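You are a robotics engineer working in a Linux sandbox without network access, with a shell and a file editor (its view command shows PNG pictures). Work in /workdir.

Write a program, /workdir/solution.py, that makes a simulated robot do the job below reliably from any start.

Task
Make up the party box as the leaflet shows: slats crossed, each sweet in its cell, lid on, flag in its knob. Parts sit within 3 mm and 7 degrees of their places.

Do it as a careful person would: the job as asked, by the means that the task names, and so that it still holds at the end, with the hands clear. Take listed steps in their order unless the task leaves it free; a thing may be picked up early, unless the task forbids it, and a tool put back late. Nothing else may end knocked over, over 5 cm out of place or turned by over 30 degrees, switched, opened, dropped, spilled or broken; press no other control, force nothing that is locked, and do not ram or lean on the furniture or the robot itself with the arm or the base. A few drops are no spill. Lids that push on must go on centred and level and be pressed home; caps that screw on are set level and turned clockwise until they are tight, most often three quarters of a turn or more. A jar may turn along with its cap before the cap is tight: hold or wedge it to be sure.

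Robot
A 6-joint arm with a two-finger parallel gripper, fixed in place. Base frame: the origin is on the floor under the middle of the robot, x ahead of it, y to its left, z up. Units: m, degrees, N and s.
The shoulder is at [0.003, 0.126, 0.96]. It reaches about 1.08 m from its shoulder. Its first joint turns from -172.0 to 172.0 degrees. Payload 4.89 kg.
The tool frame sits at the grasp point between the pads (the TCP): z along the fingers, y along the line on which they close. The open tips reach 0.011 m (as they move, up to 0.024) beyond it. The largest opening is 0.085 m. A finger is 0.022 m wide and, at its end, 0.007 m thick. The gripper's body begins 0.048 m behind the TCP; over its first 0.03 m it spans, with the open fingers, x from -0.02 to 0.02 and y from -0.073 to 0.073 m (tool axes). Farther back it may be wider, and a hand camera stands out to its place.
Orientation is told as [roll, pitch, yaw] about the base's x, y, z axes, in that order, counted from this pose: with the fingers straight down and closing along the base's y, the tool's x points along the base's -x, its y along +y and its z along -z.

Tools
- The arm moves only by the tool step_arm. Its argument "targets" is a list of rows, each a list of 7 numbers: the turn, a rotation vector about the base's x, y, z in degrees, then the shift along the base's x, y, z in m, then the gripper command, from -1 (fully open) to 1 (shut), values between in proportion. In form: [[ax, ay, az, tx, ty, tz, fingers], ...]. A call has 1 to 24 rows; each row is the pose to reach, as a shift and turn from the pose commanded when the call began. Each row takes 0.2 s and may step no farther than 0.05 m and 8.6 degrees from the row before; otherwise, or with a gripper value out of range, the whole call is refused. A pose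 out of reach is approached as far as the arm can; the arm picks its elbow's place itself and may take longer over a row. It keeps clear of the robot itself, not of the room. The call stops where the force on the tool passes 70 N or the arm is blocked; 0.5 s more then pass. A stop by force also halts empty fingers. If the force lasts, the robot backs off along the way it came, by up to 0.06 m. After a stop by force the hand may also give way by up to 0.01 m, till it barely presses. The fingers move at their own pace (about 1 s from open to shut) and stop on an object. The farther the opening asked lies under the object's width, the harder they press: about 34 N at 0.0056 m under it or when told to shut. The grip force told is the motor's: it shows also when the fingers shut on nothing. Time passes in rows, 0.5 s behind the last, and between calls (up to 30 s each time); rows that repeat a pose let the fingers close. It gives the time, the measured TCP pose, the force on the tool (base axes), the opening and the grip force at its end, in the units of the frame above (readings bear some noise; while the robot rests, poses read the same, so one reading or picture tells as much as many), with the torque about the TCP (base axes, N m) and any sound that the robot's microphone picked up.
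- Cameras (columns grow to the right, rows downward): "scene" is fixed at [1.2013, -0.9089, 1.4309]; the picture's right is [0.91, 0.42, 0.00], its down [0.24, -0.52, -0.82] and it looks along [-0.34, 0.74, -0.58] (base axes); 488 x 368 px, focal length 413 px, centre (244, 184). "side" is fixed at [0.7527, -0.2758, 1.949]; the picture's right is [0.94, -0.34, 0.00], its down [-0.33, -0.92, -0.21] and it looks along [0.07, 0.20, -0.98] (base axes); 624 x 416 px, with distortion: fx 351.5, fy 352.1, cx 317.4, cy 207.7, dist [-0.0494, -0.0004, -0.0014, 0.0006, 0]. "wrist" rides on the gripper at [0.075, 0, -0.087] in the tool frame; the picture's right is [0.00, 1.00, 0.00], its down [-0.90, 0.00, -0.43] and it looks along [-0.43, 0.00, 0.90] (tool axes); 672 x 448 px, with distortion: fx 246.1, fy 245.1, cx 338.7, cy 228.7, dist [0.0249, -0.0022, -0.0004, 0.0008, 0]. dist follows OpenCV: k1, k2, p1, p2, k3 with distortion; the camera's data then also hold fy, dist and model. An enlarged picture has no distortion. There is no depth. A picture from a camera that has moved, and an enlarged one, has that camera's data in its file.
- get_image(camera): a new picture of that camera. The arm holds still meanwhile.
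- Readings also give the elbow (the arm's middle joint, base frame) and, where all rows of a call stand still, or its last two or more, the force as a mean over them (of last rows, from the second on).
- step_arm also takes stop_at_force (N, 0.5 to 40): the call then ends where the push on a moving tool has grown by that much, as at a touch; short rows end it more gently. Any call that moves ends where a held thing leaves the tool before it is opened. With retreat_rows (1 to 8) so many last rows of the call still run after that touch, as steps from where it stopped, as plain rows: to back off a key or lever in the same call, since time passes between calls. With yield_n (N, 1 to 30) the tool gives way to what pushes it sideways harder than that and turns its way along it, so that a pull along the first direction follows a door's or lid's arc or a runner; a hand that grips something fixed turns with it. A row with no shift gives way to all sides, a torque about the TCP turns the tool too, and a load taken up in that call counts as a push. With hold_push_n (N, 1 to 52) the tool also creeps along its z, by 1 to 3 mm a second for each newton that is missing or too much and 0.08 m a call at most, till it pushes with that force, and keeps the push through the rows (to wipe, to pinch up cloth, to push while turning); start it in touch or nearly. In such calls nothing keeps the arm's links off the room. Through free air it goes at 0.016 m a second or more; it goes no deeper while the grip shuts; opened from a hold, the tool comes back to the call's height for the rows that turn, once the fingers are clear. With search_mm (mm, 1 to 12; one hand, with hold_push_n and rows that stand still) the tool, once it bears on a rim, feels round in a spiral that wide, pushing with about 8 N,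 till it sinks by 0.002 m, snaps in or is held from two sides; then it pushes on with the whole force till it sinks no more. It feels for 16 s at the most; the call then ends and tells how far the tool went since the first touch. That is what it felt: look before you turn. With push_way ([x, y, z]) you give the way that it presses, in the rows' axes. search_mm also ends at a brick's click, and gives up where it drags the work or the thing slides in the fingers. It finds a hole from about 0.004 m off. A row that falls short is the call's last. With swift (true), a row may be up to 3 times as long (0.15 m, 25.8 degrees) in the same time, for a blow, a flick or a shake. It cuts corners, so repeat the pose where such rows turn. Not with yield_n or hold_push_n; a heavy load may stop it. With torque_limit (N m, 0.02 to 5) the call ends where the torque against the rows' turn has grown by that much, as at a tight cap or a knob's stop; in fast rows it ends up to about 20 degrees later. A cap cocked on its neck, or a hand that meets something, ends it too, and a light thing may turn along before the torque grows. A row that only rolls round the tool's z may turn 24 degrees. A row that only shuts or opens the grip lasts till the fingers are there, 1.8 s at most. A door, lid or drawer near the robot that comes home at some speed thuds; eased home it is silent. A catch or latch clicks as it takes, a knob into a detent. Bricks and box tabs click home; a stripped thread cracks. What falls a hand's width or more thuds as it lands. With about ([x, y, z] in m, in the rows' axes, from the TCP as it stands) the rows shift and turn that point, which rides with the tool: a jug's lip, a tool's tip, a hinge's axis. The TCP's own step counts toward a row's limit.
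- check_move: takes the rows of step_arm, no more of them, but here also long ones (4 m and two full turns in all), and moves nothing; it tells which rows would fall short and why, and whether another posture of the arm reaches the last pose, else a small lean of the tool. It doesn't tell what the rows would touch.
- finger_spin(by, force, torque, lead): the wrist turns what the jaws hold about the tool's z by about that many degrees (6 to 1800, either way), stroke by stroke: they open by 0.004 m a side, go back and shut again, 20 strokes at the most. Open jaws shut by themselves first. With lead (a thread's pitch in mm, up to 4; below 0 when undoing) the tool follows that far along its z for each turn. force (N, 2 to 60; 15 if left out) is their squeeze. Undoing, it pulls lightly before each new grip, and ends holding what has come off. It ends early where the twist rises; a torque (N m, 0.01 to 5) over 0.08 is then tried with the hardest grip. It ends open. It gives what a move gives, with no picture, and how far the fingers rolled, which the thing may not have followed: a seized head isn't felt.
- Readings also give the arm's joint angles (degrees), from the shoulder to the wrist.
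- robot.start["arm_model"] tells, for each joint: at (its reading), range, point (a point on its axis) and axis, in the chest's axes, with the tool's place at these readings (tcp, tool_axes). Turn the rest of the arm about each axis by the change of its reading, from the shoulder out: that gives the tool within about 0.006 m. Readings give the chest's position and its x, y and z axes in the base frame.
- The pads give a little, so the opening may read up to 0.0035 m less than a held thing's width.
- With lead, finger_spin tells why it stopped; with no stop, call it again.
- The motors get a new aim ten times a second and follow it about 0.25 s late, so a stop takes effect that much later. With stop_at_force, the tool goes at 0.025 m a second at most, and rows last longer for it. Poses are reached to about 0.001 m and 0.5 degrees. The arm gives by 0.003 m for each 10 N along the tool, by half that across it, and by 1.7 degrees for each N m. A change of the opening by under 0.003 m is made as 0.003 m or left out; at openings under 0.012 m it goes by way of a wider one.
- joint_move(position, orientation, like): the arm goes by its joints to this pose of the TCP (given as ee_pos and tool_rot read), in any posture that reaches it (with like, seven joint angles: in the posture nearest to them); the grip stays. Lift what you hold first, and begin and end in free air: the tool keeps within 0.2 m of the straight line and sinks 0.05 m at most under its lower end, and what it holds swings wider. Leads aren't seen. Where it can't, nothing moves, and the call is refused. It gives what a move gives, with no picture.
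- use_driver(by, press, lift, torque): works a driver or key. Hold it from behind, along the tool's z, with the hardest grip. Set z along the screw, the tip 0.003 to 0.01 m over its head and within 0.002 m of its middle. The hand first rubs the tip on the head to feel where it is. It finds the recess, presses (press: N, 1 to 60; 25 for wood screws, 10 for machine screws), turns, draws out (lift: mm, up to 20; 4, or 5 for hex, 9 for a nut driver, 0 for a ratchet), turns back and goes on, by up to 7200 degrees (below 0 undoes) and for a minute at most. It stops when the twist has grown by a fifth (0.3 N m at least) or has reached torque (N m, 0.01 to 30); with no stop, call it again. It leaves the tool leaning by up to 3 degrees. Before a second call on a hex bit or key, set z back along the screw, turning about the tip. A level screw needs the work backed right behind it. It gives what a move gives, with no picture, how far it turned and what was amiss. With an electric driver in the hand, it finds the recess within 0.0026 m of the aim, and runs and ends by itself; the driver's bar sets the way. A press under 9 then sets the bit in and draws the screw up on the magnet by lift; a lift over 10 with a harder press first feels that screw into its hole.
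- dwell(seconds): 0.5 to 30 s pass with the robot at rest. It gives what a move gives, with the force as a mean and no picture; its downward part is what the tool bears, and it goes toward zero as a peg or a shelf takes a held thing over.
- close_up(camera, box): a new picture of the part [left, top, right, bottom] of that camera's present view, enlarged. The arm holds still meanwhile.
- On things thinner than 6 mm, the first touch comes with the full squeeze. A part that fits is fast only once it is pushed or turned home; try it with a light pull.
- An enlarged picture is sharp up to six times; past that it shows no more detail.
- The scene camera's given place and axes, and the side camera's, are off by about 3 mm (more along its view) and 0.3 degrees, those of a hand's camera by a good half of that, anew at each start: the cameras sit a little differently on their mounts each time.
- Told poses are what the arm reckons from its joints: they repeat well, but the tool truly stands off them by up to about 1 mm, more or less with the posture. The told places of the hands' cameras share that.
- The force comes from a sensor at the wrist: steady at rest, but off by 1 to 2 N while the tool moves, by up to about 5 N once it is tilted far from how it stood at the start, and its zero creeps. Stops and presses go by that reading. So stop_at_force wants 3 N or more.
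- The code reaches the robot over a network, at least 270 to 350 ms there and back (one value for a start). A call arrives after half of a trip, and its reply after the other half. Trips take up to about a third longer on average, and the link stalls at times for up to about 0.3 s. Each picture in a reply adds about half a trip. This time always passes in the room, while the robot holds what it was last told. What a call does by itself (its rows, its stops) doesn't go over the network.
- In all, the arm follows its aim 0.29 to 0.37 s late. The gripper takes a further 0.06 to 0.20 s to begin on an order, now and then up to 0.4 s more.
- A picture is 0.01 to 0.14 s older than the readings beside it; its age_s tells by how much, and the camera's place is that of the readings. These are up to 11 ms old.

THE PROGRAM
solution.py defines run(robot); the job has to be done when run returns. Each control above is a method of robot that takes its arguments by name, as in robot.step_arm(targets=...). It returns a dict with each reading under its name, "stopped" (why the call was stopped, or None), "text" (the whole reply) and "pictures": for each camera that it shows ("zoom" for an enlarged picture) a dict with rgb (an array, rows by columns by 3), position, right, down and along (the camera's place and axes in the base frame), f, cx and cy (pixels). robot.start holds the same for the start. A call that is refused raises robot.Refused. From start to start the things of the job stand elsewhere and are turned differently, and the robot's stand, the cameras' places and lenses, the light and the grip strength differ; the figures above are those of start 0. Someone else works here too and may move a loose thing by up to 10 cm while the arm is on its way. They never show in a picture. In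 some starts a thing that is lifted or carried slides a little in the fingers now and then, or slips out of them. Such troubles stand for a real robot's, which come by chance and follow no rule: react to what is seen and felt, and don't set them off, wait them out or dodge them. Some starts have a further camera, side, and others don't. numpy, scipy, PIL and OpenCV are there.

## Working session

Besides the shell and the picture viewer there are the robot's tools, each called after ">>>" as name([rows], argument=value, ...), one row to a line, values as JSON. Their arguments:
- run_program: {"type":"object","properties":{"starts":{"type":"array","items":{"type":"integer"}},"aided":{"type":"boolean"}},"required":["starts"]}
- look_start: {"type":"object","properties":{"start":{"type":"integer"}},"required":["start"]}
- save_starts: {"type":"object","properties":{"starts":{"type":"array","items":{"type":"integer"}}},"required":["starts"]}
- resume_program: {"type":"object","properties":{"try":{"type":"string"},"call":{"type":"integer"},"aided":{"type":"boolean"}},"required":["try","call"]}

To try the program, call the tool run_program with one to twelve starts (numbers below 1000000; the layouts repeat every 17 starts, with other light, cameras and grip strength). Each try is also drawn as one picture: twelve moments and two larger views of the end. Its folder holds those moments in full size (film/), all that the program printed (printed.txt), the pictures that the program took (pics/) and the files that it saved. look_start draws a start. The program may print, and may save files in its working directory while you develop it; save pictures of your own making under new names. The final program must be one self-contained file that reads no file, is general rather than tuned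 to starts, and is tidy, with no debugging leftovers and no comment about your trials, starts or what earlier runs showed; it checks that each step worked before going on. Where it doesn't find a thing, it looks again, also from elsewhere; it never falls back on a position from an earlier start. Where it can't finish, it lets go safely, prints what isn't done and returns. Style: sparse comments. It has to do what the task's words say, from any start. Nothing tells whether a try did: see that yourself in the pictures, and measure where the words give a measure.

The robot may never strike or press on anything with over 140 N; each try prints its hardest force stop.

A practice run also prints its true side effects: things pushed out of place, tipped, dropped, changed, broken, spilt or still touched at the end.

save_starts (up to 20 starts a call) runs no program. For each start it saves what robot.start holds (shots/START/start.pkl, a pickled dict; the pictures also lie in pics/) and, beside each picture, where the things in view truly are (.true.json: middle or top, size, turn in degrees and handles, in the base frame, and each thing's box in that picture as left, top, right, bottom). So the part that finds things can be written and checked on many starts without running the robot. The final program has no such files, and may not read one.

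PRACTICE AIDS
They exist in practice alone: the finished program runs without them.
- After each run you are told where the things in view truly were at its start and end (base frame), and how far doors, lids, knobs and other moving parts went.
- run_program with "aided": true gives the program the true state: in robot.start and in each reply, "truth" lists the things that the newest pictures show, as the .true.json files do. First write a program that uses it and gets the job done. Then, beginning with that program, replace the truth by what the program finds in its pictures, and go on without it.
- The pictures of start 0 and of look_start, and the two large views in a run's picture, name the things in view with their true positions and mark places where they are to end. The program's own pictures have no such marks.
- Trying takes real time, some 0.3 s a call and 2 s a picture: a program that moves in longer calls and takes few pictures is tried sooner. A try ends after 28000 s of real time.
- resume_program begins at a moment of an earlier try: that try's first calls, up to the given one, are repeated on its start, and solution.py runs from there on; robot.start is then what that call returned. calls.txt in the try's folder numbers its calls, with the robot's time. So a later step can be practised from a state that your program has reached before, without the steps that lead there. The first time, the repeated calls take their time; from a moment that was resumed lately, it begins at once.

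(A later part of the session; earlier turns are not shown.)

```bash
cd /workdir && cat src/f_arm.py src/g_plan.py
```

```text
# ---------------------------------------------------------------- the arm

BASE = np.array([.06, 0, .96])
UPPER_ARM, FOREARM, WIDEST = .425, .392, .085


def split(T):
    """A tool pose as position, lean and yaw, the yaw counted the way the wrist can turn."""
    lean = unit(np.cross(-Z, T[:3, 2])) * angle(-Z, T[:3, 2])
    midway = heading(T[:3, 3] - BASE) - 11
    yaw = heading(-spin(-np.radians(lean)) @ T[:3, 0])
    return np.r_[T[:3, 3], lean[:2], midway + wrap(yaw - midway)]


def join(x):
    return pose(spin(np.radians([*x[3:5], 0])), x[:3]) @ hand(x[5])


def glide(poses, step, swing):
    """Tool poses along the way through these, at most step metres and swing degrees apart."""
    marks, way = [split(T) for T in poses], []
    for a, b in zip(marks, marks[1:]):
        count = int(max(norm((b - a)[:3]) / step, norm((b - a)[3:]) / swing)) + 1
        way += [join(x) for x in np.linspace(a, b, count + 1)[1:]]
    return np.array(way)


def links(tools):
    """Whether the arm reaches each tool pose with ease, and centres and radii of spheres that cover it there."""
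    z = tools[:, :3, 2]
    wrist = tools[:, :3, 3] - .242 * z - BASE
    swing = np.arctan2(wrist[:, 1], wrist[:, 0]) - np.arcsin(.134 / np.maximum(norm(wrist[:, :2], axis=1), .2))
    out = np.c_[np.cos(swing), np.sin(swing), 0 * swing]
    side = np.cross(Z, out)
    stub = unit(np.cross(z, side))
    fore = wrist - .1 * stub - .134 * side
    bend = np.arccos(np.clip(((fore ** 2).sum(1) - UPPER_ARM ** 2 - FOREARM ** 2) / (2 * UPPER_ARM * FOREARM), -1, 1))
    pitch = np.arctan2((fore * out).sum(1), fore[:, 2]) - np.arctan2(np.sin(bend), UPPER_ARM / FOREARM + np.cos(bend))
    elbow = UPPER_ARM * (out * np.sin(pitch)[:, None] + Z * np.cos(pitch)[:, None])
    tubes = [(.138 * side, elbow + .138 * side, .05, 12), (elbow + .027 * side, elbow + .147 * side, .058, 4),
             (elbow + .007 * side, fore + .007 * side, .04, 18), (fore - .01 * side, fore + .13 * side, .04, 7),
             (wrist - .11 * stub, wrist + .01 * stub, .04, 6), (wrist - .02 * z, wrist + .1 * z, .042, 6)]
    centres = np.concatenate([np.linspace(a, b, count, axis=1) for a, b, _, count in tubes], 1)
    radii = np.concatenate([[radius] * count for _, _, radius, count in tubes])
    reached = (abs(np.degrees(bend) - 80) < 65) & ((stub * tools[:, :3, 0]).sum(1) < .96) & (abs((z * side).sum(1)) < .9)
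    return reached, centres + BASE, radii


class Arm:
    def __init__(self, robot):
        self.robot, self.mount = robot, MOUNT
        self.load = self.grip = None
        self.read(robot.start)
        self.aim, self.opening = self.T, min(self.width, WIDEST)

    def read(self, reply):
        self.T = pose(Rotation.from_euler('xyz', reply['tool_rot'], degrees=True).as_matrix(), reply['ee_pos']) @ DOWN
        self.width = max(reply['grip_width'], 0)
        self.holding = self.width > .0012 and reply['grip_force'] > 2

    def send(self, poses, **options):
        fingers = float(np.clip(1 - 2 * self.opening / WIDEST, -1, 1))
        rows = [[*Rotation.from_matrix(T[:3, :3] @ self.aim[:3, :3].T).as_rotvec(degrees=True).tolist(),
                 *(T - self.aim)[:3, 3].tolist(), fingers] for T in poses]
        reply = self.robot.step_arm(targets=rows, **options)
        self.read(reply)
        wanted, reached = split(poses[-1]), split(self.T)
        if reply['stopped'] or norm((reached - wanted)[:3]) > .0007 or norm((reached - wanted)[3:]) > .7:
            self.aim = self.T
        else:
            # Commanded poses add up exactly, while each reading carries its own rounding.
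            self.aim = join(.7 * wanted + .3 * reached)
        if self.load and not self.holding:
            self.load = None
            raise Setback('it slipped out of the fingers')
        return not reply['stopped']

    def move(self, *goals, step=.045, touch=None):
        """Goes through the goals; false if stopped short, as by a push of `touch` newtons."""
        poses = glide([self.aim, *goals], step, 7.5)
        options = {'stop_at_force': touch} if touch else {}
        return all(self.send(poses[k:k + 24], **options) for k in range(0, len(poses), 24))

    def fingers(self, opening):
        self.opening = opening
        self.send([self.aim])

    def view(self, box=None):
        reply = self.robot.close_up(camera='wrist', box=box) if box else self.robot.get_image(camera='wrist')
        fingers = Thing('gripper', self.T, gripper(round(self.width, 3)))
        return View(reply['pictures']['zoom' if box else 'wrist'], self.T @ self.mount, [fingers])


# ---------------------------------------------------------------- planning

TILTS = (0, 8, -8, 16, -16, 24, -24, 32, -32, -40, -48, -56, -64)
STANDOFF, CRUISE, CLEAR, ROOMY, RIM = .05, .066, .0002, .008, .032
EASY = 3.5
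Grasp = namedtuple('Grasp', 'cost tool grip width opening')
Goal = namedtuple('Goal', 'cost T seat')
Plan = namedtuple('Plan', 'cost thing grasp goal')


def room(world, tools, width, skip=(), load=None):
    """For each tool pose, the narrowest gap between the robot, with its load (thing, grip), and the world."""
    reached, centres, radii = links(tools)
    lowest = (centres[..., 2] - radii).min(1)
    gap = np.where(reached & (lowest > world.board.p[2] + .01), .02, -1)
    things = world.around(*skip)
    middles = [apply(thing.T, thing.middle) for thing in things]
    for thing, middle in zip(things, middles):
        near = (gap > -1) & (lowest < middle[2] + thing.radius)
        if near.any():
            gap[near] = np.minimum(gap[near], (thing.distance(centres[near], .1) - radii).min(1) - .012)
    for mover, grip in [(Thing('gripper', np.eye(4), gripper(round(width, 3))), np.eye(4))] + ([load] if load else []):
        live = np.flatnonzero(gap > -.01)
        poses, shape = tools[live] @ grip, Thing(mover.kind, np.eye(4), mover.parts)
        beads = spread(poses, shape.beads)
        gap[live[(beads[..., 2] - world.floor(beads)).min(1) < CLEAR]] = -1
        for thing, middle in zip(things, middles):
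            near = shape.distance(spread(inv(poses), middle[None]), 0)[:, 0] < thing.radius + .02
            if near.any():
                apart = np.minimum(thing.distance(beads[near]).min(1),
                                   shape.distance(spread(inv(poses[near]) @ thing.T, thing.corners)).min(1))
                gap[live[near]] = np.minimum(gap[live[near]], apart - .005 * (thing.kind == 'leaflet'))
    return gap


def access(world, tools, width, skip=(), load=None):
    """Room at these tool poses and on the ways in and out of them."""
    gap = room(world, tools, width, skip, load)
    for way in (tools @ shift(0, 0, -STANDOFF), shift(0, 0, STANDOFF) @ tools, tools @ shift(0, 0, -.02), shift(0, 0, .02) @ tools):
        live = gap > CLEAR
        if live.any():
            gap[live] = np.minimum(gap[live], room(world, way[live], width, skip))
    return gap


def squeeze(gap):
    """The cost of so little room."""
    return np.where(gap > CLEAR, np.interp(gap, (0, .002, ROOMY), (8, 2, 0)), np.inf)


def lowest(T, parts):
    return min(apply(T, part.points)[:, 2].min() for part in parts)


def route(world, start, end, width, load=None):
    """The corners of a clear way: up, across and down, higher and with detours if need be."""
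    a, b = split(start), split(end)
    height = max(a[2], b[2], 0 if load or norm((b - a)[:2]) < .1 else world.table + .15)
    for attempt in range(400):
        doubt = max(attempt - 4, 0) / 400
        corners = np.array([a, (a + b) / 2, b])
        corners[:, 2] = height + (.015 * attempt if not doubt else RNG.uniform(-.1 * doubt, .04 + .3 * doubt, 3))
        if doubt:
            corners[:, :2] += RNG.normal(size=(3, 2)) * [[.01 + .1 * doubt], [.06], [.01 + .1 * doubt]]
            corners[1, 3:] = a[3:] + (b - a)[3:] * RNG.random(3)
            corners[::2, 2] = np.maximum(corners[::2, 2], (a[2], b[2]))
        corners = [join(x) for x in corners]
        tools = glide([start, *corners, end], .015, 5)
        near = [norm(tools[:, :3, 3] - T[:3, 3], axis=1) + .1 * norm(tools[:, :3, 0] - T[:3, 0], axis=1) for T in (start, end)]
        margin = np.minimum(.3 * np.minimum(near[0] - .02, near[1]), .011)
        if links(tools)[0].all() and all((room(world, tools[part], width, load[:1] if load else (), load) > margin[part]).all()
                                         for part in (np.s_[::4], np.s_[:])):
            return corners
    raise Setback('no clear way for the arm')


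def holds(thing):
    """Ways to hold the thing: cost, the tool at the point to be gripped, depth past it, width, the thing once gripped."""
    T, kind = thing.T, thing.kind
    if kind in CELLS:
        frame = at(turn(Z, heading(T[:3, 2])), apply(T, -.003 * Z))
        for yaw, tilt, depth in product(range(0, 360, 5), range(-64, 37, 4), (.007, .005)):
            askew = abs(np.sin(np.radians(yaw)) * np.sin(np.radians(thing.tilt)))
            yield abs(tilt) / 10 + 4 * askew + 1500 * (.007 - depth), frame @ hand(yaw, tilt), depth, .037, T
    elif kind == 'slat':
        for roll, yaw, tilt, along in product((0, 180), (0, 180), TILTS[:7], (0, .011, -.011)):
            lean = (T @ turn(X, roll))[2, 1:3]
            for back in {0, np.clip(np.degrees(np.arctan2(*lean)), -25, 25).round()} if lean[1] > .5 else ():
                for depth in (0, -.003):
                    yield (abs(tilt) / 10 + 200 * abs(along) - 600 * depth + .02 * abs(back),
                           T @ turn(X, roll - back) @ shift(along) @ hand(yaw, tilt), depth, .003, T @ turn(X, -back))
        for roll, yaw, tilt, along, depth in product(both(90), (0, 180), TILTS[:5], np.arange(-3, 4) * .02, (.006, .001)):
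            if (T @ turn(X, roll))[2, 2] > .5:
                yield (8 + abs(tilt) / 4 + 60 * abs(along) - 200 * depth, T @ turn(X, roll) @ shift(along) @ hand(yaw, tilt),
                       depth - .011 * abs(np.sin(np.radians(tilt))), .024, T)
    elif kind == 'flag':
        for yaw, tilt in product((0, 180), TILTS[:7]):
            yield abs(tilt) / 10, T @ shift(0, 0, .085) @ hand(yaw, tilt), .019, .004, T
        for yaw, tilt, (aside, depth) in product(both(90), range(-90, 91, 10), ((0, .012), (0, .0012), (.009, .001), (-.009, .001))):
            yield (5 + abs(tilt) / 30 + 3 * (depth < .01) + 100 * abs(aside),
                   T @ shift(0, 0, .083) @ hand(yaw, tilt) @ shift(aside), depth, .038, T)
    elif kind == 'lid':
        for yaw, tilt, depth in product(range(0, 360, 15), TILTS[:9], (.017, .013)):
            yield abs(tilt) / 10 - 200 * depth, T @ shift(0, 0, .0675) @ hand(yaw, tilt), depth, .024, T
    else:
        for yaw in both(90):
            yield 0, T @ shift(*LEAFLET_TOP) @ turn(Y, -LEAFLET_LEAN) @ hand(yaw), .025, .003, T


def cell_holds(world, sweet):
    """Ways to pinch a sweet that has sunk into a cell, given as by holds."""
    points = apply(sweet.T, np.vstack([part.scatter(1500)[0] for part in sweet.parts]))
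    for yaw, depth in product(range(0, 360, 15), (.002, 0, -.002, -.0035)):
        frame = at(level(world.one('box').T), sweet.p) @ hand(yaw)
        x, y, z = apply(inv(frame), points).T
        y = y[(abs(x) < .011) & (z < depth)]
        yield 3 - 300 * depth, frame @ shift(0, (y.min() + y.max()) / 2), depth, round(np.ptp(y), 3), sweet.T


def grasps(world, thing):
    """The grasps for which there is room, roughly the best first."""
    sunk = world.cell(thing) is not None
    spare = .004 if sunk else .037 if thing.kind == 'leaflet' else .015
    options = [(cost + RNG.uniform(0, .3), frame @ shift(0, 0, depth - fingertip(width)), width, T)
               for cost, frame, depth, width, T in (cell_holds(world, thing) if sunk else holds(thing))]
    reached = links(np.array([option[1] for option in options]))[0]
    options = sorted(compress(options, reached), key=lambda option: option[0])
    options = options[::len(options) // 1300 + 1]
    alone = copy(world)
    alone.things, alone.fixed = [thing], []
    for k in range(0, len(options), 60):
        for width in {option[2] for option in options[k:k + 60]}:
            batch = [option for option in options[k:k + 60] if option[2] == width]
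            tools = np.array([option[1] for option in batch])
            gaps = access(world, tools, width + spare, [thing])
            live = gaps > CLEAR
            if live.any():
                live[live] = np.minimum(room(world, tools[live], width, [thing]),
                                        room(alone, tools[live], width + spare) + .005 * (thing.kind == 'leaflet')) > CLEAR
            for (cost, tool, _, T), gap in compress(zip(batch, gaps), live):
                yield Grasp(cost + squeeze(gap), tool, inv(tool) @ T, width, width + spare)


def above_cells(world, tool, width, gap):
    """The tool raised, if need be, till its fingers are this gap above the box's rim."""
    return shift(0, 0, max(world.one('box').p[2] + RIM + gap - lowest(tool, gripper(round(width, 3))), 0)) @ tool


def seat_goals(world, thing, seats, grasp):
    goals = []
    for number in seats:
        seat = world.seat(number)
        if thing.kind in CELLS:
            if abs(grasp.grip[1, 2]) < .07:
                for yaw in range(0, 360, 90):
                    tool = seat @ turn(Z, yaw - heading(grasp.grip[1, :3])) @ inv(grasp.grip)
                    goals.append(Goal(0, above_cells(world, tool, grasp.width, .003) @ grasp.grip, number))
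        elif thing.kind != 'slat' or grasp.width < .01:
            goals += [Goal(0, seat @ turn(Z, yaw), number) for yaw in range(0, 360, SYMMETRY[thing.kind])]
    return goals


def free_spots(world, thing):
    """Places on the board with room around them and within easy reach, with their costs."""
    spots = apply(world.board.T, np.array(list(product(np.arange(-.13, .131, .02), np.arange(-.4, .401, .02), [0]))))
    free = np.min([t.distance(spots + .005 * Z, .1) + .03 * (t.kind == 'rack') for t in world.around(thing)], axis=0)
    costs = 60 * np.maximum(.08 - free, 0) + 10 * abs(norm((spots - BASE)[:, :2], axis=1) - .75) + 2 * norm(spots - thing.p, axis=1)
    costs += RNG.uniform(0, .5, len(spots)) + 100 * (free < .035) + 100 * (norm(spots - thing.p, axis=1) < .03)
    return [(costs[k], spots[k]) for k in np.argsort(costs)[:40] if costs[k] < 100]


def parking_goals(thing, attitudes, spots):
    goals = []
    for (cost, R), yaw in product(attitudes, range(0, 360, 20)):
        T = at(turn(Z, yaw) @ R, (0, 0, 0))
        T = shift(0, 0, .001 - lowest(T, thing.parts)) @ T
        goals += [Goal(cost + price + 2 * abs(T[0, 2]), shift(*spot) @ T, None) for price, spot in spots]
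    return goals


def upright_goals(thing, spots, notches_up, grasp):
    """Ways to set the thing down so that it can be taken straight to its seat next."""
    if thing.kind in CELLS:
        attitudes = [(tilt, hand(0, tilt) @ grasp.grip) for tilt in TILTS]
        attitudes = [(abs(tilt) / 20 + angle(R[:3, 2], Z) / 6, R) for tilt, R in attitudes if angle(R[:3, 2], Z) < 21]
        return parking_goals(thing, attitudes, spots)
    if thing.kind == 'slat' and grasp.width > .01:
        lean = shift(-.0024, 0, .0162) @ turn(Y, 40) @ turn(X, 0 if notches_up else 180)
        return [Goal(cost, edge @ lean @ turn(Z, yaw), edge) for cost, edge in spots for yaw in both(90)]
    return []


def pushes(edge):
    """The open hand where it has pushed a slat that leans on this edge of the board nearly upright."""
    return np.array([edge @ shift(-.0178, 0, .0012 + fingertip(.06)) @ hand(yaw) for yaw in (0, 180)])


def leaning_sites(world, thing):
    """Frames on the table at the board's edges, x pointing into the board, where a slat can be stood up."""
    edges = [world.board.T @ turn(Z, yaw) @ shift(-depth, along, -.012)
             for yaw, depth, length in ((0, .165, .44), (90, .44, .165), (180, .165, .44), (270, .44, .165))
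             for along in np.arange(.06 - length, length - .059, .03)]
    sites = []
    for edge in edges:
        takes = np.array([edge @ shift(-.001, 0, .0135 + fingertip(.003)) @ hand(yaw) for yaw in both(90)])
        cost = sum(squeeze(access(world, tools, width, [thing])).min() for tools, width in ((pushes(edge), .06), (takes, .018)))
        if cost < np.inf:
            sites.append((cost + 3 * norm(edge[:3, 3] - thing.p) + RNG.uniform(0, .5), edge))
    return sites


def best_plan(world, thing, goals_for, now):
    """The cheapest of the first few pairs of grasp and goal for which there is room."""
    plans, failures = [], 0
    for grasp in grasps(world, thing):
        goals = sorted(goals_for(grasp), key=lambda goal: goal.cost)
        if not goals:
            continue
        tools = np.array([goal.T for goal in goals]) @ inv(grasp.grip)
        reached = np.flatnonzero(links(tools)[0])[:400]
        for k in range(0, len(reached), 40):
            batch = reached[k:k + 40]
            load = None if isinstance(goals[0].seat, int) else (thing, grasp.grip)
            costs = squeeze(access(world, tools[batch], grasp.width + .003, [thing], load))
            yaw = split(grasp.tool)[5]
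            costs += [goals[i].cost + (abs(split(tools[i])[5] - yaw) + abs(split(now)[5] - yaw)) / 200 for i in batch]
            if costs.min() < np.inf:
                plans.append(Plan(grasp.cost + costs.min(), thing, grasp, goals[batch[np.argmin(costs)]]))
                break
            failures += len(batch)
        easy = len(plans) >= 6 and (len(goals) > 40 or min(plan.cost for plan in plans) < EASY)
        if easy or len(plans) >= 24 or failures > 8000:
            break
    return min(plans, key=lambda plan: plan.cost, default=None)


def nudges(world, sweet, width):
    """Tool poses in which the closing fingertips push the sweet's top to the centre of its cell."""
    cell = world.cell(sweet)
    point = (*cell[:2], world.one('box').p[2] + RIM + .0008)
    tools = np.array([at(hand(heading(sweet.p - cell) + yaw, tilt), point) @ shift(0, 0, -fingertip(width))
                      for tilt in TILTS[:7] for yaw in both(90)])
    return np.array([above_cells(world, tool, width, .0008) for tool in tools])


def viewpoint(world, things, now, views):
    """A tool pose from which the camera sees the things from close by, and from the side opposite these views."""
    point = np.mean([apply(thing.T, thing.middle) for thing in things], axis=0)
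    distance = .1 if len(things) > 1 else min(.06 + things[0].radius / 2, .2 if things[0].kind == 'leaflet' else .11)
    options = list(product(range(0, 360, 30), (0, 15, -15, 30, -30, -45), (0, .04, .09, .15)))
    tools = np.array([at(level(world.board.T) @ hand(yaw, tilt), point) @ shift(0, 0, -distance - more) for yaw, tilt, more in options])
    costs = np.array([abs(tilt) / 20 + 25 * more + abs(split(T)[5] - split(now)[5]) / 150 for (_, tilt, more), T in zip(options, tools)])
    sight = unit(spread(tools, MOUNT[None, :3, 3])[:, 0] - point)
    for slat in [thing for thing in things if thing.kind == 'slat']:
        costs += 20 * np.maximum(.33 - abs(sight @ slat.T[:3, 1]), 0)
    for view in views:
        other = unit(view.eye - point)
        costs += np.maximum(35 - angle(sight, other), 0) / 5 + 3 * norm((sight + other)[:, :2], axis=1)
    for k in np.argsort(costs + RNG.uniform(0, .2, len(costs))):
        if room(world, tools[k:k + 1], WIDEST)[0] > .01:
            return tools[k]
    raise Setback('it cannot be seen from close by')
```

```bash
cd /workdir && cat src/h_job.py src/z_dev.py; cat mk.sh lg.sh rv.py ed.py
```

```text
# ---------------------------------------------------------------- the job

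STEPS = [(0, 1), (2, 3), (4, 5, 6, 7), (8, 9), (10, 11, 12), (LID,), (FLAG,)]
TOLERANCE = {'slat': .003, 'lid': .003, 'flag': .0025, **{kind: .0018 for kind in CELLS}}
PLAY = {'slat': (.001, .0002, .004, .3, 1.5, .2), 'lid': (.002, .0003, .004, 1, 3, 2), 'flag': (.003, .0003, .004, 1, 6, 1)}
TOUCH = {'slat': 8, 'lid': 12, 'flag': 4}
ASIDES = [(-.03, -.49), (-.06, -.49), (-.03, -.42), (-.03, -.25)]


class Job:
    def __init__(self, robot):
        self.robot, self.arm = robot, Arm(robot)
        self.world = self.home = None
        self.surveys, self.complete, self.reviewed = 0, True, False

    # Looking

    def view(self):
        return self.world.screen(self.arm.view())

    def confirm(self, thing, view):
        seen = fit(copy(thing), [view], self.world.around(thing), (.003, .003, .0002, 0, 0, 2), reaches=(6, 3, 2))
        if seen.match < PLAUSIBLE or norm(seen.p - thing.p) > .004:
            raise Setback(f'the {thing.kind} has moved')

    def look(self, things):
        views = []
        for _ in range(2):
            self.travel(viewpoint(self.world, things, self.arm.aim, views), WIDEST)
            views.append(self.view())
        return views

    def measure(self, things, views):
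        for thing in things:
            if self.world.measure(thing, views).match < PLAUSIBLE:
                raise Setback(f'the {thing.kind} is not where it was')
            thing.inspected = True

    def inspect(self, thing):
        if thing in self.world.boxed():
            return self.inspect_box([thing])
        self.measure([thing], self.look([thing]))

    def inspect_box(self, things):
        """Measures the box and these things in it from close by."""
        views = self.look(things + self.world.all('box'))
        self.world.track_box(views)
        self.measure(things, views)

    def find_board(self):
        for _ in range(3):
            board = find_board([View(self.robot.get_image(camera='scene')['pictures']['scene'])])
            board = board or find_board([self.arm.view()])
            if board:
                return board
            self.arm.move(at(hand(RNG.uniform(-30, 30), 15), (.55, RNG.uniform(-.3, .1), 1.12)))
        raise Setback('the board is not in sight')

    def survey(self):
        """Finds everything from above; later surveys look from other places as well."""
        arm = self.arm
        if not self.world:
            arm.move(at(arm.aim, (*arm.aim[:2, 3], 1.12)))
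            self.world = World(self.find_board())
        world, views = self.world, []
        for x, y, z, yaw, tilt in ((-.09, .33, .34, 0, 8), (-.09, 0, .34, 0, 8), (-.09, -.3, .34, 0, 8),
                                   (-.04, -.1, .31, 90, 0), (0, .15, .31, -90, 0)):
            vary = RNG.uniform(-1, 1, 3) * (self.surveys > 0)
            tool = world.board.T @ shift(x + .04 * vary[0], y + .06 * vary[1], z) @ hand(yaw + 30 * vary[2], tilt)
            while not links(tool[None])[0][0]:
                tool = shift(*.02 * unit((BASE - tool[:3, 3]) * (1, 1, 0))) @ tool
            self.travel(tool, WIDEST)
            views.append(arm.view())
        self.surveys += 1
        world.survey(views)
        if not world.one('box') or not world.one('leaflet'):
            world.things = []
            raise Setback('the box or the leaflet is not in sight')
        complete, self.complete = self.complete, len(world.things) == sum(COUNTS.values())
        if complete and not self.complete:
            raise Setback('not everything is in sight')
        if self.home is None:
            self.home = world.one('leaflet').T
        if arm.mount is MOUNT:
            self.calibrate()
        self.inspect_box([t for t in world.boxed() if t.kind in ('lid', 'flag') or not world.covered()])

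    def calibrate(self):
        """Finds the camera's mount from the fingers, seen against the box's floor, and then the board's height."""
        arm, world, box = self.arm, self.world, self.world.one('box')
        self.travel(viewpoint(world, [box], hand(0), []), WIDEST)
        view = arm.view()
        pads = view.project(apply(arm.T, np.array(list(product(both(.011), both(.052), (-.026, .014))))))
        middle, half = (pads.min(0) + pads.max(0)) / 2, .56 * np.ptp(pads[:, 0]) * view.size / view.size[0]
        mount, quality = calibrated(arm.view([int(v) for v in (*middle - half, *middle + half)]), arm.T)
        arm.mount = mount if quality > .5 else MOUNT.copy()
        views = self.look([box])
        if fit(box, views, world.things, (.005, .005, .005, 0, 0, 3), reaches=(12, 6, 4, 2, 2), blur=0).match > SURE:
            lift = shift(0, 0, box.p[2] - world.board.p[2])
            for thing in (world.board, *world.around(box)):
                thing.T = lift @ thing.T

    # Moving things

    def travel(self, tool, opening=None):
        arm = self.arm
        load = arm.load and (arm.load, arm.grip)
        first, middle, second = route(self.world, arm.aim, tool, max(arm.width, opening or 0), load)
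        arm.opening = opening or arm.opening
        if not arm.move(first, first, middle, second, second, tool) or norm((arm.T - tool)[:3, 3]) > .005:
            raise Setback('the arm did not get there')

    def raised(self, tool):
        """The tool lifted so that its load clears what lies on the table."""
        load = self.arm.load
        gap = self.world.table + CRUISE - lowest(tool @ self.arm.grip, load.parts)
        return shift(0, 0, .008 if load.kind == 'leaflet' else max(gap, .03)) @ tool

    def lower(self, tool, touch, beyond):
        """Goes down till it bears; tells how far above the goal that was."""
        self.arm.move(shift(0, 0, -beyond) @ tool, step=.004, touch=touch)
        return self.arm.T[2, 3] - tool[2, 3]

    def release(self, opening, pat=None):
        """Lets go and draws back; a pat between the fingertips first sets the thing straight."""
        arm = self.arm
        if arm.load:
            arm.load.T, arm.load = arm.T @ arm.grip, None
        for width in (opening, pat, opening) if pat else (opening,):
            arm.fingers(width)
        arm.move(shift(0, 0, .015) @ arm.aim @ shift(0, 0, -.04), step=.012)

    def pick(self, thing, grasp):
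        arm, tool = self.arm, grasp.tool
        self.travel(tool @ shift(0, 0, -STANDOFF), grasp.opening)
        if thing.kind != 'leaflet':
            self.confirm(thing, self.view())
        arm.move(tool @ shift(0, 0, -.035))
        arm.move(tool, step=.006, touch=5)
        if norm((arm.T - tool)[:3, 3]) < .003:
            arm.fingers(0 if grasp.width < .01 else min(grasp.width - .005, .029 if thing.kind in CELLS else 1))
            if arm.holding and abs(arm.width - grasp.width) < .009:
                grip = inv(arm.T) @ tool @ grasp.grip
                arm.load, arm.grip = thing, at(grasp.grip, grip[:3, 3] + Y * (grasp.grip - grip)[1, 3])
                arm.move(self.raised(arm.aim), step=.01)
                return
        self.release(grasp.opening)
        raise Setback(f'the {thing.kind} could not be gripped')

    def sight(self, seat):
        """Measures the load in the fingers and where it is to go."""
        arm, world, thing = self.arm, self.world, self.arm.load
        thing.T = arm.T @ arm.grip
        view = self.view()
        if thing.kind in PLAY and fit(thing, [view], world.around(), PLAY[thing.kind], arm.T).match > PLAUSIBLE:
            arm.grip = inv(arm.T) @ thing.T
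        thing.T = arm.T @ arm.grip
        if seat == FLAG:
            if fit(world.one('lid'), [view], world.around(), (.002, .002, .0002, 0, 0, 1)).match < PLAUSIBLE:
                raise Setback('the lid is not where it was')
        elif seat is not None:
            self.confirm(world.one('box'), view)

    def toe_in(self, tool):
        """Hooks one end of the slat into its groove and draws it against the wall; returns the tool's goal."""
        slat = tool @ self.arm.grip
        ways = []
        for toe in (-tool[:3, 0], tool[:3, 0]):
            frame = at(turn(Z, heading(slat[:3, 0] * np.sign(slat[:3, 0] @ toe))), slat[:3, 3])
            ways.append(np.array([frame @ shift(x, 0, z) @ turn(Y, pitch) @ inv(frame) @ tool for x, z, pitch in (
                (-.003, .036, 4), (-.003, .028, 4), (.002, .028, 4), (.002, .028, 4), (.0015, .022, 0), (.001, .015, 0), (.001, 0, 0))]))
        way = max(ways, key=lambda way: links(way)[0].sum())
        self.arm.move(*way[:-1], step=.004)
        return way[-1]

    def seat(self, plan):
        arm, world, kind, number = self.arm, self.world, plan.thing.kind, plan.goal.seat
        turned = at(inv(world.seat(number)) @ plan.goal.T, (0, 0, 0))
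        for _ in range(1 if kind == 'slat' else 3):
            self.travel(self.raised(world.seat(number) @ turned @ inv(arm.grip)))
            self.sight(number)
            tool = world.seat(number) @ turned @ inv(arm.grip)
            self.travel(self.raised(tool))
            if kind in CELLS:
                if self.lower(above_cells(world, tool, plan.grasp.width, -.005), 4, 0) < .009:
                    return self.release(max(plan.grasp.width, arm.width) + .003, pat=.026)
            elif self.lower(self.toe_in(tool) if kind == 'slat' else tool, TOUCH[kind], .004) < .006:
                return self.release(plan.grasp.opening)
            arm.move(self.raised(tool), step=.008)
        raise Setback(f'the {kind} does not go in')

    def set_down(self, T, opening):
        arm = self.arm
        self.travel(self.raised(T @ inv(arm.grip)))
        if arm.load.kind in PLAY:
            self.sight(None)
        self.lower(T @ inv(arm.grip), 10 if arm.load.kind == 'slat' else 4, .002)
        self.release(opening)

    def stand_up(self, slat, T, edge):
        """Leans the slat on the board's edge and pushes its foot till it is nearly upright."""
        arm = self.arm
        self.travel(self.raised(T @ inv(arm.grip)))
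        self.lower(T @ inv(arm.grip), 4, 0)
        self.release(.028)
        slat.T = edge @ shift(-.002, 0, .012) @ turn(Y, -21) @ at(inv(edge) @ T, (0, 0, 0))
        tools = pushes(edge)
        tool = tools[np.argmax(access(self.world, tools, .06, [slat]))]
        behind = shift(*-.0122 * edge[:3, 0]) @ tool
        self.travel(shift(0, 0, STANDOFF) @ behind, .06)
        if arm.move(behind, step=.008, touch=5):
            arm.move(tool, step=.002)
            arm.move(behind, step=.006)
        arm.move(shift(0, 0, STANDOFF) @ behind, step=.012)

    def centre(self, sweet):
        """Eases a sweet to the middle of its cell with the fingertips."""
        arm, world = self.arm, self.world
        width = .028 if sweet.kind == 'fudge' else .017
        opening = .036 + 2 * norm((sweet.p - world.cell(sweet))[:2])
        tools = nudges(world, sweet, width)
        free = np.flatnonzero(access(world, tools, opening, [sweet]) > CLEAR)
        sweet.nudges += 1
        if len(free):
            self.travel(shift(0, 0, .03) @ tools[free[0]], opening)
            if self.lower(tools[free[0]], 4, 0) < .002:
                arm.fingers(width)
            self.release(opening)
            self.inspect_box([sweet])

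    def carry_out(self, plan):
        thing, grasp, goal = plan.thing, plan.grasp, plan.goal
        self.pick(thing, grasp)
        self.reviewed &= thing.kind not in ('slat', *CELLS)
        thing.nudges = 0
        for other in self.world.things:
            other.inspected = False
        try:
            if isinstance(goal.seat, int):
                self.seat(plan)
            elif goal.seat is None:
                self.set_down(goal.T, grasp.opening)
            else:
                self.stand_up(thing, goal.T, goal.seat)
        except Setback:
            if self.arm.load:
                self.set_down(grasp.tool @ grasp.grip, grasp.opening)
            raise
        if isinstance(goal.seat, int):
            thing.T = at(thing.T, self.world.seat(goal.seat)[:3, 3])
        self.inspect(thing)

    # Deciding

    def take_stock(self):
        """Notes which seats are filled; returns the things in them."""
        world = self.world
        occupants = {number: world.occupant(number, TOLERANCE[kind], number in world.done) for number, (kind, _) in enumerate(SEATS)}
        world.done = {number for number, thing in occupants.items() if thing}
        return list(occupants.values())

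    def plan_for(self, thing, mode, seats):
        world, now = self.world, self.arm.aim
        if mode == 'seat':
            own = [number for number in seats if SEATS[number][0] == thing.kind]
            possible = own and (thing.kind not in CELLS or thing.tilt < 4)
            return possible and best_plan(world, thing, partial(seat_goals, world, thing, own), now)
        if mode == 'upright':
            if thing.kind not in ('slat', *CELLS):
                return None
            spots = (leaning_sites if thing.kind == 'slat' else free_spots)(world, thing)
            return best_plan(world, thing, partial(upright_goals, thing, spots, min(seats) < 2), now)
        standing = thing.kind == 'slat' and abs(thing.tilt - 90) > 60
        if standing and not thing.inspected:
            return None
        goals = parking_goals(thing, [(0, thing.T @ turn(X, 35 * standing))], free_spots(world, thing))
        return best_plan(world, thing, lambda grasp: goals, now)

    def leaflet_plan(self, T):
        return best_plan(self.world, self.world.one('leaflet'), lambda grasp: [Goal(0, shift(0, 0, .001) @ T, None)], self.arm.aim)

    def choose(self, things, seats):
        """The next move: straight to a seat if possible, else one that prepares for it; the leaflet makes way if it must."""
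        leaflet = self.world.one('leaflet')
        here = leaflet.T
        places = [here] + [T for T in [self.home] + [self.home @ shift(*aside) for aside in ASIDES] if norm((T - here)[:3, 3]) > .02]
        for mode, place in product(('seat', 'upright', 'move'), places):
            leaflet.T, plans = place, []
            for thing in sorted(things, key=lambda t: not t.inspected):
                plan = self.plan_for(thing, mode, seats)
                plans += [plan] if plan else []
                if plan and (plan.cost < EASY or thing.inspected or place is not here):
                    break
            leaflet.T = here
            plan = min(plans, key=lambda plan: plan.cost, default=None)
            plan = plan if plan is None or place is here else self.leaflet_plan(place)
            if plan:
                return plan

    def restore_leaflet(self):
        for _ in range(3):
            leaflet = self.world.one('leaflet')
            if norm(leaflet.p - self.home[:3, 3]) < .02:
                return
            self.inspect(leaflet)
            plan = self.leaflet_plan(self.home)
            if plan:
                self.carry_out(plan)
        raise Setback('the leaflet is not back in its place')

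    def advance(self):
        """Does the next thing that is needed; false once every seat is filled."""
        world = self.world
        seated = self.take_stock()
        seats = next((set(step) - world.done for step in STEPS if set(step) - world.done), None)
        if not seats:
            return False
        strays = [t for t in world.boxed() if t not in seated]
        askew = [t for t in strays if world.cell(t) is not None and norm((t.p - world.cell(t))[:2]) > .0015 and t.nudges < 4]
        loose = [t for t in world.things if t not in seated and t.kind in {SEATS[number][0] for number in seats}]
        if askew:
            self.centre(askew[0])
        elif LID in seats and not (self.reviewed or strays):
            self.inspect_box(world.boxed())
            self.reviewed = True
        elif strays or loose:
            plan = self.choose(strays or loose, seats)
            thing = plan.thing if plan else min(strays or loose, key=lambda t: t.inspected)
            if not thing.inspected:
                self.inspect(thing)
            elif plan:
                self.carry_out(plan)
            else:
                raise Setback(f'no way to move the {thing.kind}')
        else:
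            raise Setback(f'no {SEATS[min(seats)][0]} in sight')
        return True

    def work(self):
        self.survey()
        for _ in range(80):
            if not self.advance():
                return self.restore_leaflet()
        raise Setback('it takes too many moves')

    def back_off(self):
        """Lets go of anything still held, once it bears, and rises."""
        arm = self.arm
        if arm.load:
            self.lower(shift(0, 0, -.3) @ arm.aim, 4, 0)
            self.release(arm.width + .015)
        arm.move(shift(0, 0, np.clip(1.1 - arm.aim[2, 3], 0, .05)) @ arm.aim, step=.015)


def run(robot):
    job = Job(robot)
    for _ in range(14):
        try:
            job.work()
            break
        except (Setback, robot.Refused) as trouble:
            print('Starting over from what is there:', trouble)
            job.back_off()
    job.back_off()
    missing = [kind for number, (kind, _) in enumerate(SEATS) if not job.world or number not in job.world.done]
    print('Not done: ' + ', '.join(missing) if missing else 'The party box is made up.')




# ---- dev harness
import pickle, time, traceback
np.set_printoptions(precision=4, suppress=True, linewidth=200)
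class D: t0=time.process_time(); truth=None; calls=0; time=0; recs=[]; job=None; lines=[]
def log(*a):
    D.lines.append(f'[{D.calls}] '+' '.join(str(x) for x in a)); open('log.txt','w').write('\n'.join(D.lines)+'\n')
OFF={'lid':.0335,'flag':.0425,'box':.016,'leaflet':.133}
def err(t):
    T=D.truth['things'] if isinstance(D.truth,dict) else D.truth or []
    c=[o for o in T if t.kind in o['name'] and 'yaw' in o]
    if not c: return f'{t.kind[:5]} m{t.match:.2f}'
    p=apply(t.T,np.array([0,0,OFF.get(t.kind,0)])); o=min(c,key=lambda o:norm(p-o['centre']))
    yaw=f" y{wrap(heading(t.T[:3,0])-o['yaw'],SYMMETRY.get(t.kind,90)):.1f}" if t.kind not in CELLS else ''
    return f"{t.kind[:5]} e{','.join('%.1f'%x for x in (p-o['centre'])*1000)}{yaw} t{t.tilt:.0f}/{o.get('tilt',0)} m{t.match:.2f}"
class Proxy:
    def __init__(s,r): s.r=r; s.start=r.start; s.Refused=r.Refused
    def __getattr__(s,n):
        def f(**k):
            r=getattr(s.r,n)(**k); D.calls+=1
            if r.get('truth') and r.get('pictures'): D.truth=r['truth']
            if r.get('stopped') and 'changed by' not in r['stopped']: log('STOP',r['stopped'][:60])
            D.last=r; D.time=r.get('time_s',D.time)
            if r.get('ft_force') and norm(r['ft_force'])>9: log('FORCE',r['ft_force'],r['ee_pos'])
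            return r
        return f
def state():
    J=D.job; W=J.world; A=J.arm
    return dict(call=D.calls,T=A.T,width=A.width,mount=A.mount,truth=D.truth,board=W and W.board.T,done=W and set(W.done),home=J.home,
        things=W and [(t.kind,t.T,t.notches) for t in W.things],fixed=W and [(t.kind,t.T,t.corners) for t in W.fixed],load=A.load and W.things.index(A.load),grip=A.grip)
def hook(cls,name,after=None,before=None):
    f=getattr(cls,name)
    def g(s,*a,**k):
        if before: before(s,*a)
        try: r=f(s,*a,**k)
        except Setback as e:
            if not hasattr(e,'told'): e.told=1; log('SETBACK in',name,e,[err(x) for x in a if isinstance(x,Thing)])
            raise
        if after: after(s,r,*a)
        return r
    setattr(cls,name,g)
def tag(p):
    sg=lambda T:np.degrees(np.arcsin(-T[2,0])); put=p.goal.T@inv(p.grasp.grip)
    return f"== {p.thing.kind} {p.thing.p.round(3)} T{p.thing.tilt:.0f} -> {p.goal.seat if not isinstance(p.goal.seat,np.ndarray) else 'edge'} {p.goal.T[:3,3].round(3)} yaw {split(p.grasp.tool)[5]:.0f},{split(put)[5]:.0f} tilt {sg(p.grasp.tool):.0f},{sg(put):.0f} w{p.grasp.width} c{p.cost:.1f} t={D.time:.0f}"
def toff(J,t,k):
    T=D.truth['things'] if isinstance(D.truth,dict) else D.truth or []
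    b=[o for o in T if 'box' in o['name'] and 'yaw' in o]; c=[o for o in T if t.kind in o['name'] and 'yaw' in o]
    if not b or not c: return ''
    p=apply(t.T,np.array([0,0,OFF.get(t.kind,0)])); o=min(c,key=lambda o:norm(p-o['centre']))
    S=at(turn(Z,wrap(b[0]['yaw'],90)),b[0]['centre'])@shift(0,0,-.016)@SEATS[k][1]@shift(0,0,OFF.get(t.kind,0))
    return ' TRUE '+','.join('%.1f'%x for x in (o['centre']-S[:3,3])*1000)
def offs(J,t):
    W=J.world; k=min((k for k in range(15) if SEATS[k][0]==t.kind),key=lambda k:norm(W.seat(k)[:3,3]-t.p)); return f"{err(t)} off{k}:"+','.join('%.1f'%x for x in (t.p-W.seat(k)[:3,3])*1000)+toff(J,t,k)
hook(Arm,'view',lambda s,r,*a:D.recs.append(state()))
hook(Job,'carry_out',before=lambda s,p:log(tag(p)))
hook(Job,'inspect',lambda s,r,t:t in s.world.boxed() or log(' insp',err(t),f'n{t.notches:.1f}' if t.kind=='slat' else ''))
hook(Job,'centre',before=lambda s,t:log('== centre',t.kind))
hook(Job,'inspect_box',lambda s,r,ts:log(' box',err(s.world.one('box')),*[offs(s,t) for t in ts]))
hook(Job,'pick',lambda s,r,t,g:log(' pick',err(t),'w',s.arm.width,D.last['grip_force']))
def pre(s,*a): D.g=s.arm.grip
hook(Job,'sight',lambda s,r,seat:log(' sight',err(s.arm.load),'d',((s.arm.grip-D.g)[:3,3]*1000).round(1),'%.1f'%np.degrees(cv2.Rodrigues((s.arm.grip@inv(D.g))[:3,:3])[0][1,0]),err(s.world.one('lid' if seat==FLAG else 'box'))),pre)
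hook(Job,'lower',lambda s,r,*a:log(' lower %.1f'%(r*1000),D.last['ft_force']))
hook(World,'survey',lambda s,r,v:log('survey',len(s.things),' | '.join(f'{t.kind[:4]} {t.match:.2f}'+(f' T{t.tilt:.0f}' if 8<t.tilt<172 else '') for t in s.things)))
hook(Job,'calibrate',lambda s,r:log('calib',((s.arm.mount-MOUNT)[:3,3]*1000).round(1),'board z %.4f'%s.world.board.p[2],err(s.world.one('box'))))
for n in ('survey','advance','travel'): hook(Job,n)
class Abort(Exception): pass
def bo(s):
    D.backs=getattr(D,'backs',0)+1
    pickle.dump(D.recs,open('recs.pkl','wb'))
    if D.backs>MAXBACK: raise Abort()
MAXBACK=4
hook(Job,'back_off',before=bo)
_init=Job.__init__
def init(s,r): D.job=s; _init(s,r)
Job.__init__=init
_run=run
def run(robot):
    try: _run(Proxy(robot))
    except Exception: log(traceback.format_exc())
    log('END',sorted(D.job.world.done),'t',D.time,'cpu %.0f'%(time.process_time()-D.t0)); pickle.dump(D.recs,open('recs.pkl','wb'))
#!/bin/bash
cd /workdir; if [ "$1" = final ]; then cat src/[a-y]_*.py > solution.py; else cat src/*.py > solution.py; fi; python -m py_compile solution.py && wc -l solution.py
#!/bin/bash
# compact log: lg.sh RUN [pattern to drop]
grep -v "^  \|^Trace\|^$\|^During\|run_path" /workdir/runs/$1/log.txt | grep -v "${2:-pick \(slat\|cho\|coc\|fud\|str\)\|sight \(cho\|coc\|fud\|str\)\|insp \(cho\|coc\|fud\|str\).* t0/0}" | sed 's/ t0\/0//g; s/box box/box/; s/ off\([0-9]*\):0.0,0.0,0.0 TRUE[^ ]* [^ ]*/ S\1/g; s/ tilt -*0,-*0//; s/ w0.0[0-9]* c/ c/' | cut -c1-${3:-190}
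# recorded runs made with the dev harness
from dv import *
def recs(d): return {r['call']:r for r in pickle.load(open(f'/workdir/runs/{d}/recs.pkl','rb'))}
def rview(d,r):
    calls=[int(l.split()[0]) for l in open(f'/workdir/runs/{d}/calls.txt') if 'get_image' in l or 'close_up' in l]
    fs=sorted(glob.glob(f"/workdir/runs/{d}/pics/*.json"),key=lambda f:int(f.split('/')[-1].split('_')[0])); fs=[f for f in fs if '/000_' not in f]
    f=fs[len(fs)-len(calls)+calls.index(r['call'])]
    p=json.load(open(f)); p['rgb']=cv2.imread(f[:-5]+'.png')[...,::-1].copy()
    v=View(p,r['T']@r['mount'],[Thing('gripper',r['T'],gripper(round(r['width'],3)))]); v.tool=r['T']; v.rec=r; return v
def rworld(r):
    W=World(Thing('board',r['board']))
    for k,T,n in r['things']: t=Thing(k,T); t.notches=n; W.things.append(t)
    W.fixed=[Thing(k,T,[Part(c,'yellow')] if k=='cloth' else None) for k,T,c in r['fixed']]
    return W
import sys
def sub(f,*pairs):
    f='/workdir/src/'+f; s=open(f).read()
    for a,b in zip(pairs[::2],pairs[1::2]):
        if s.count(a)!=1: print('!!',s.count(a),'matches:',a[:70]); continue
        s=s.replace(a,b)
    open(f,'w').write(s)
def between(f,a,b,new):
    f='/workdir/src/'+f; s=open(f).read(); i=s.index(a); j=s.index(b,i+1) if b else len(s); open(f,'w').write(s[:i]+new+s[j:])
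```

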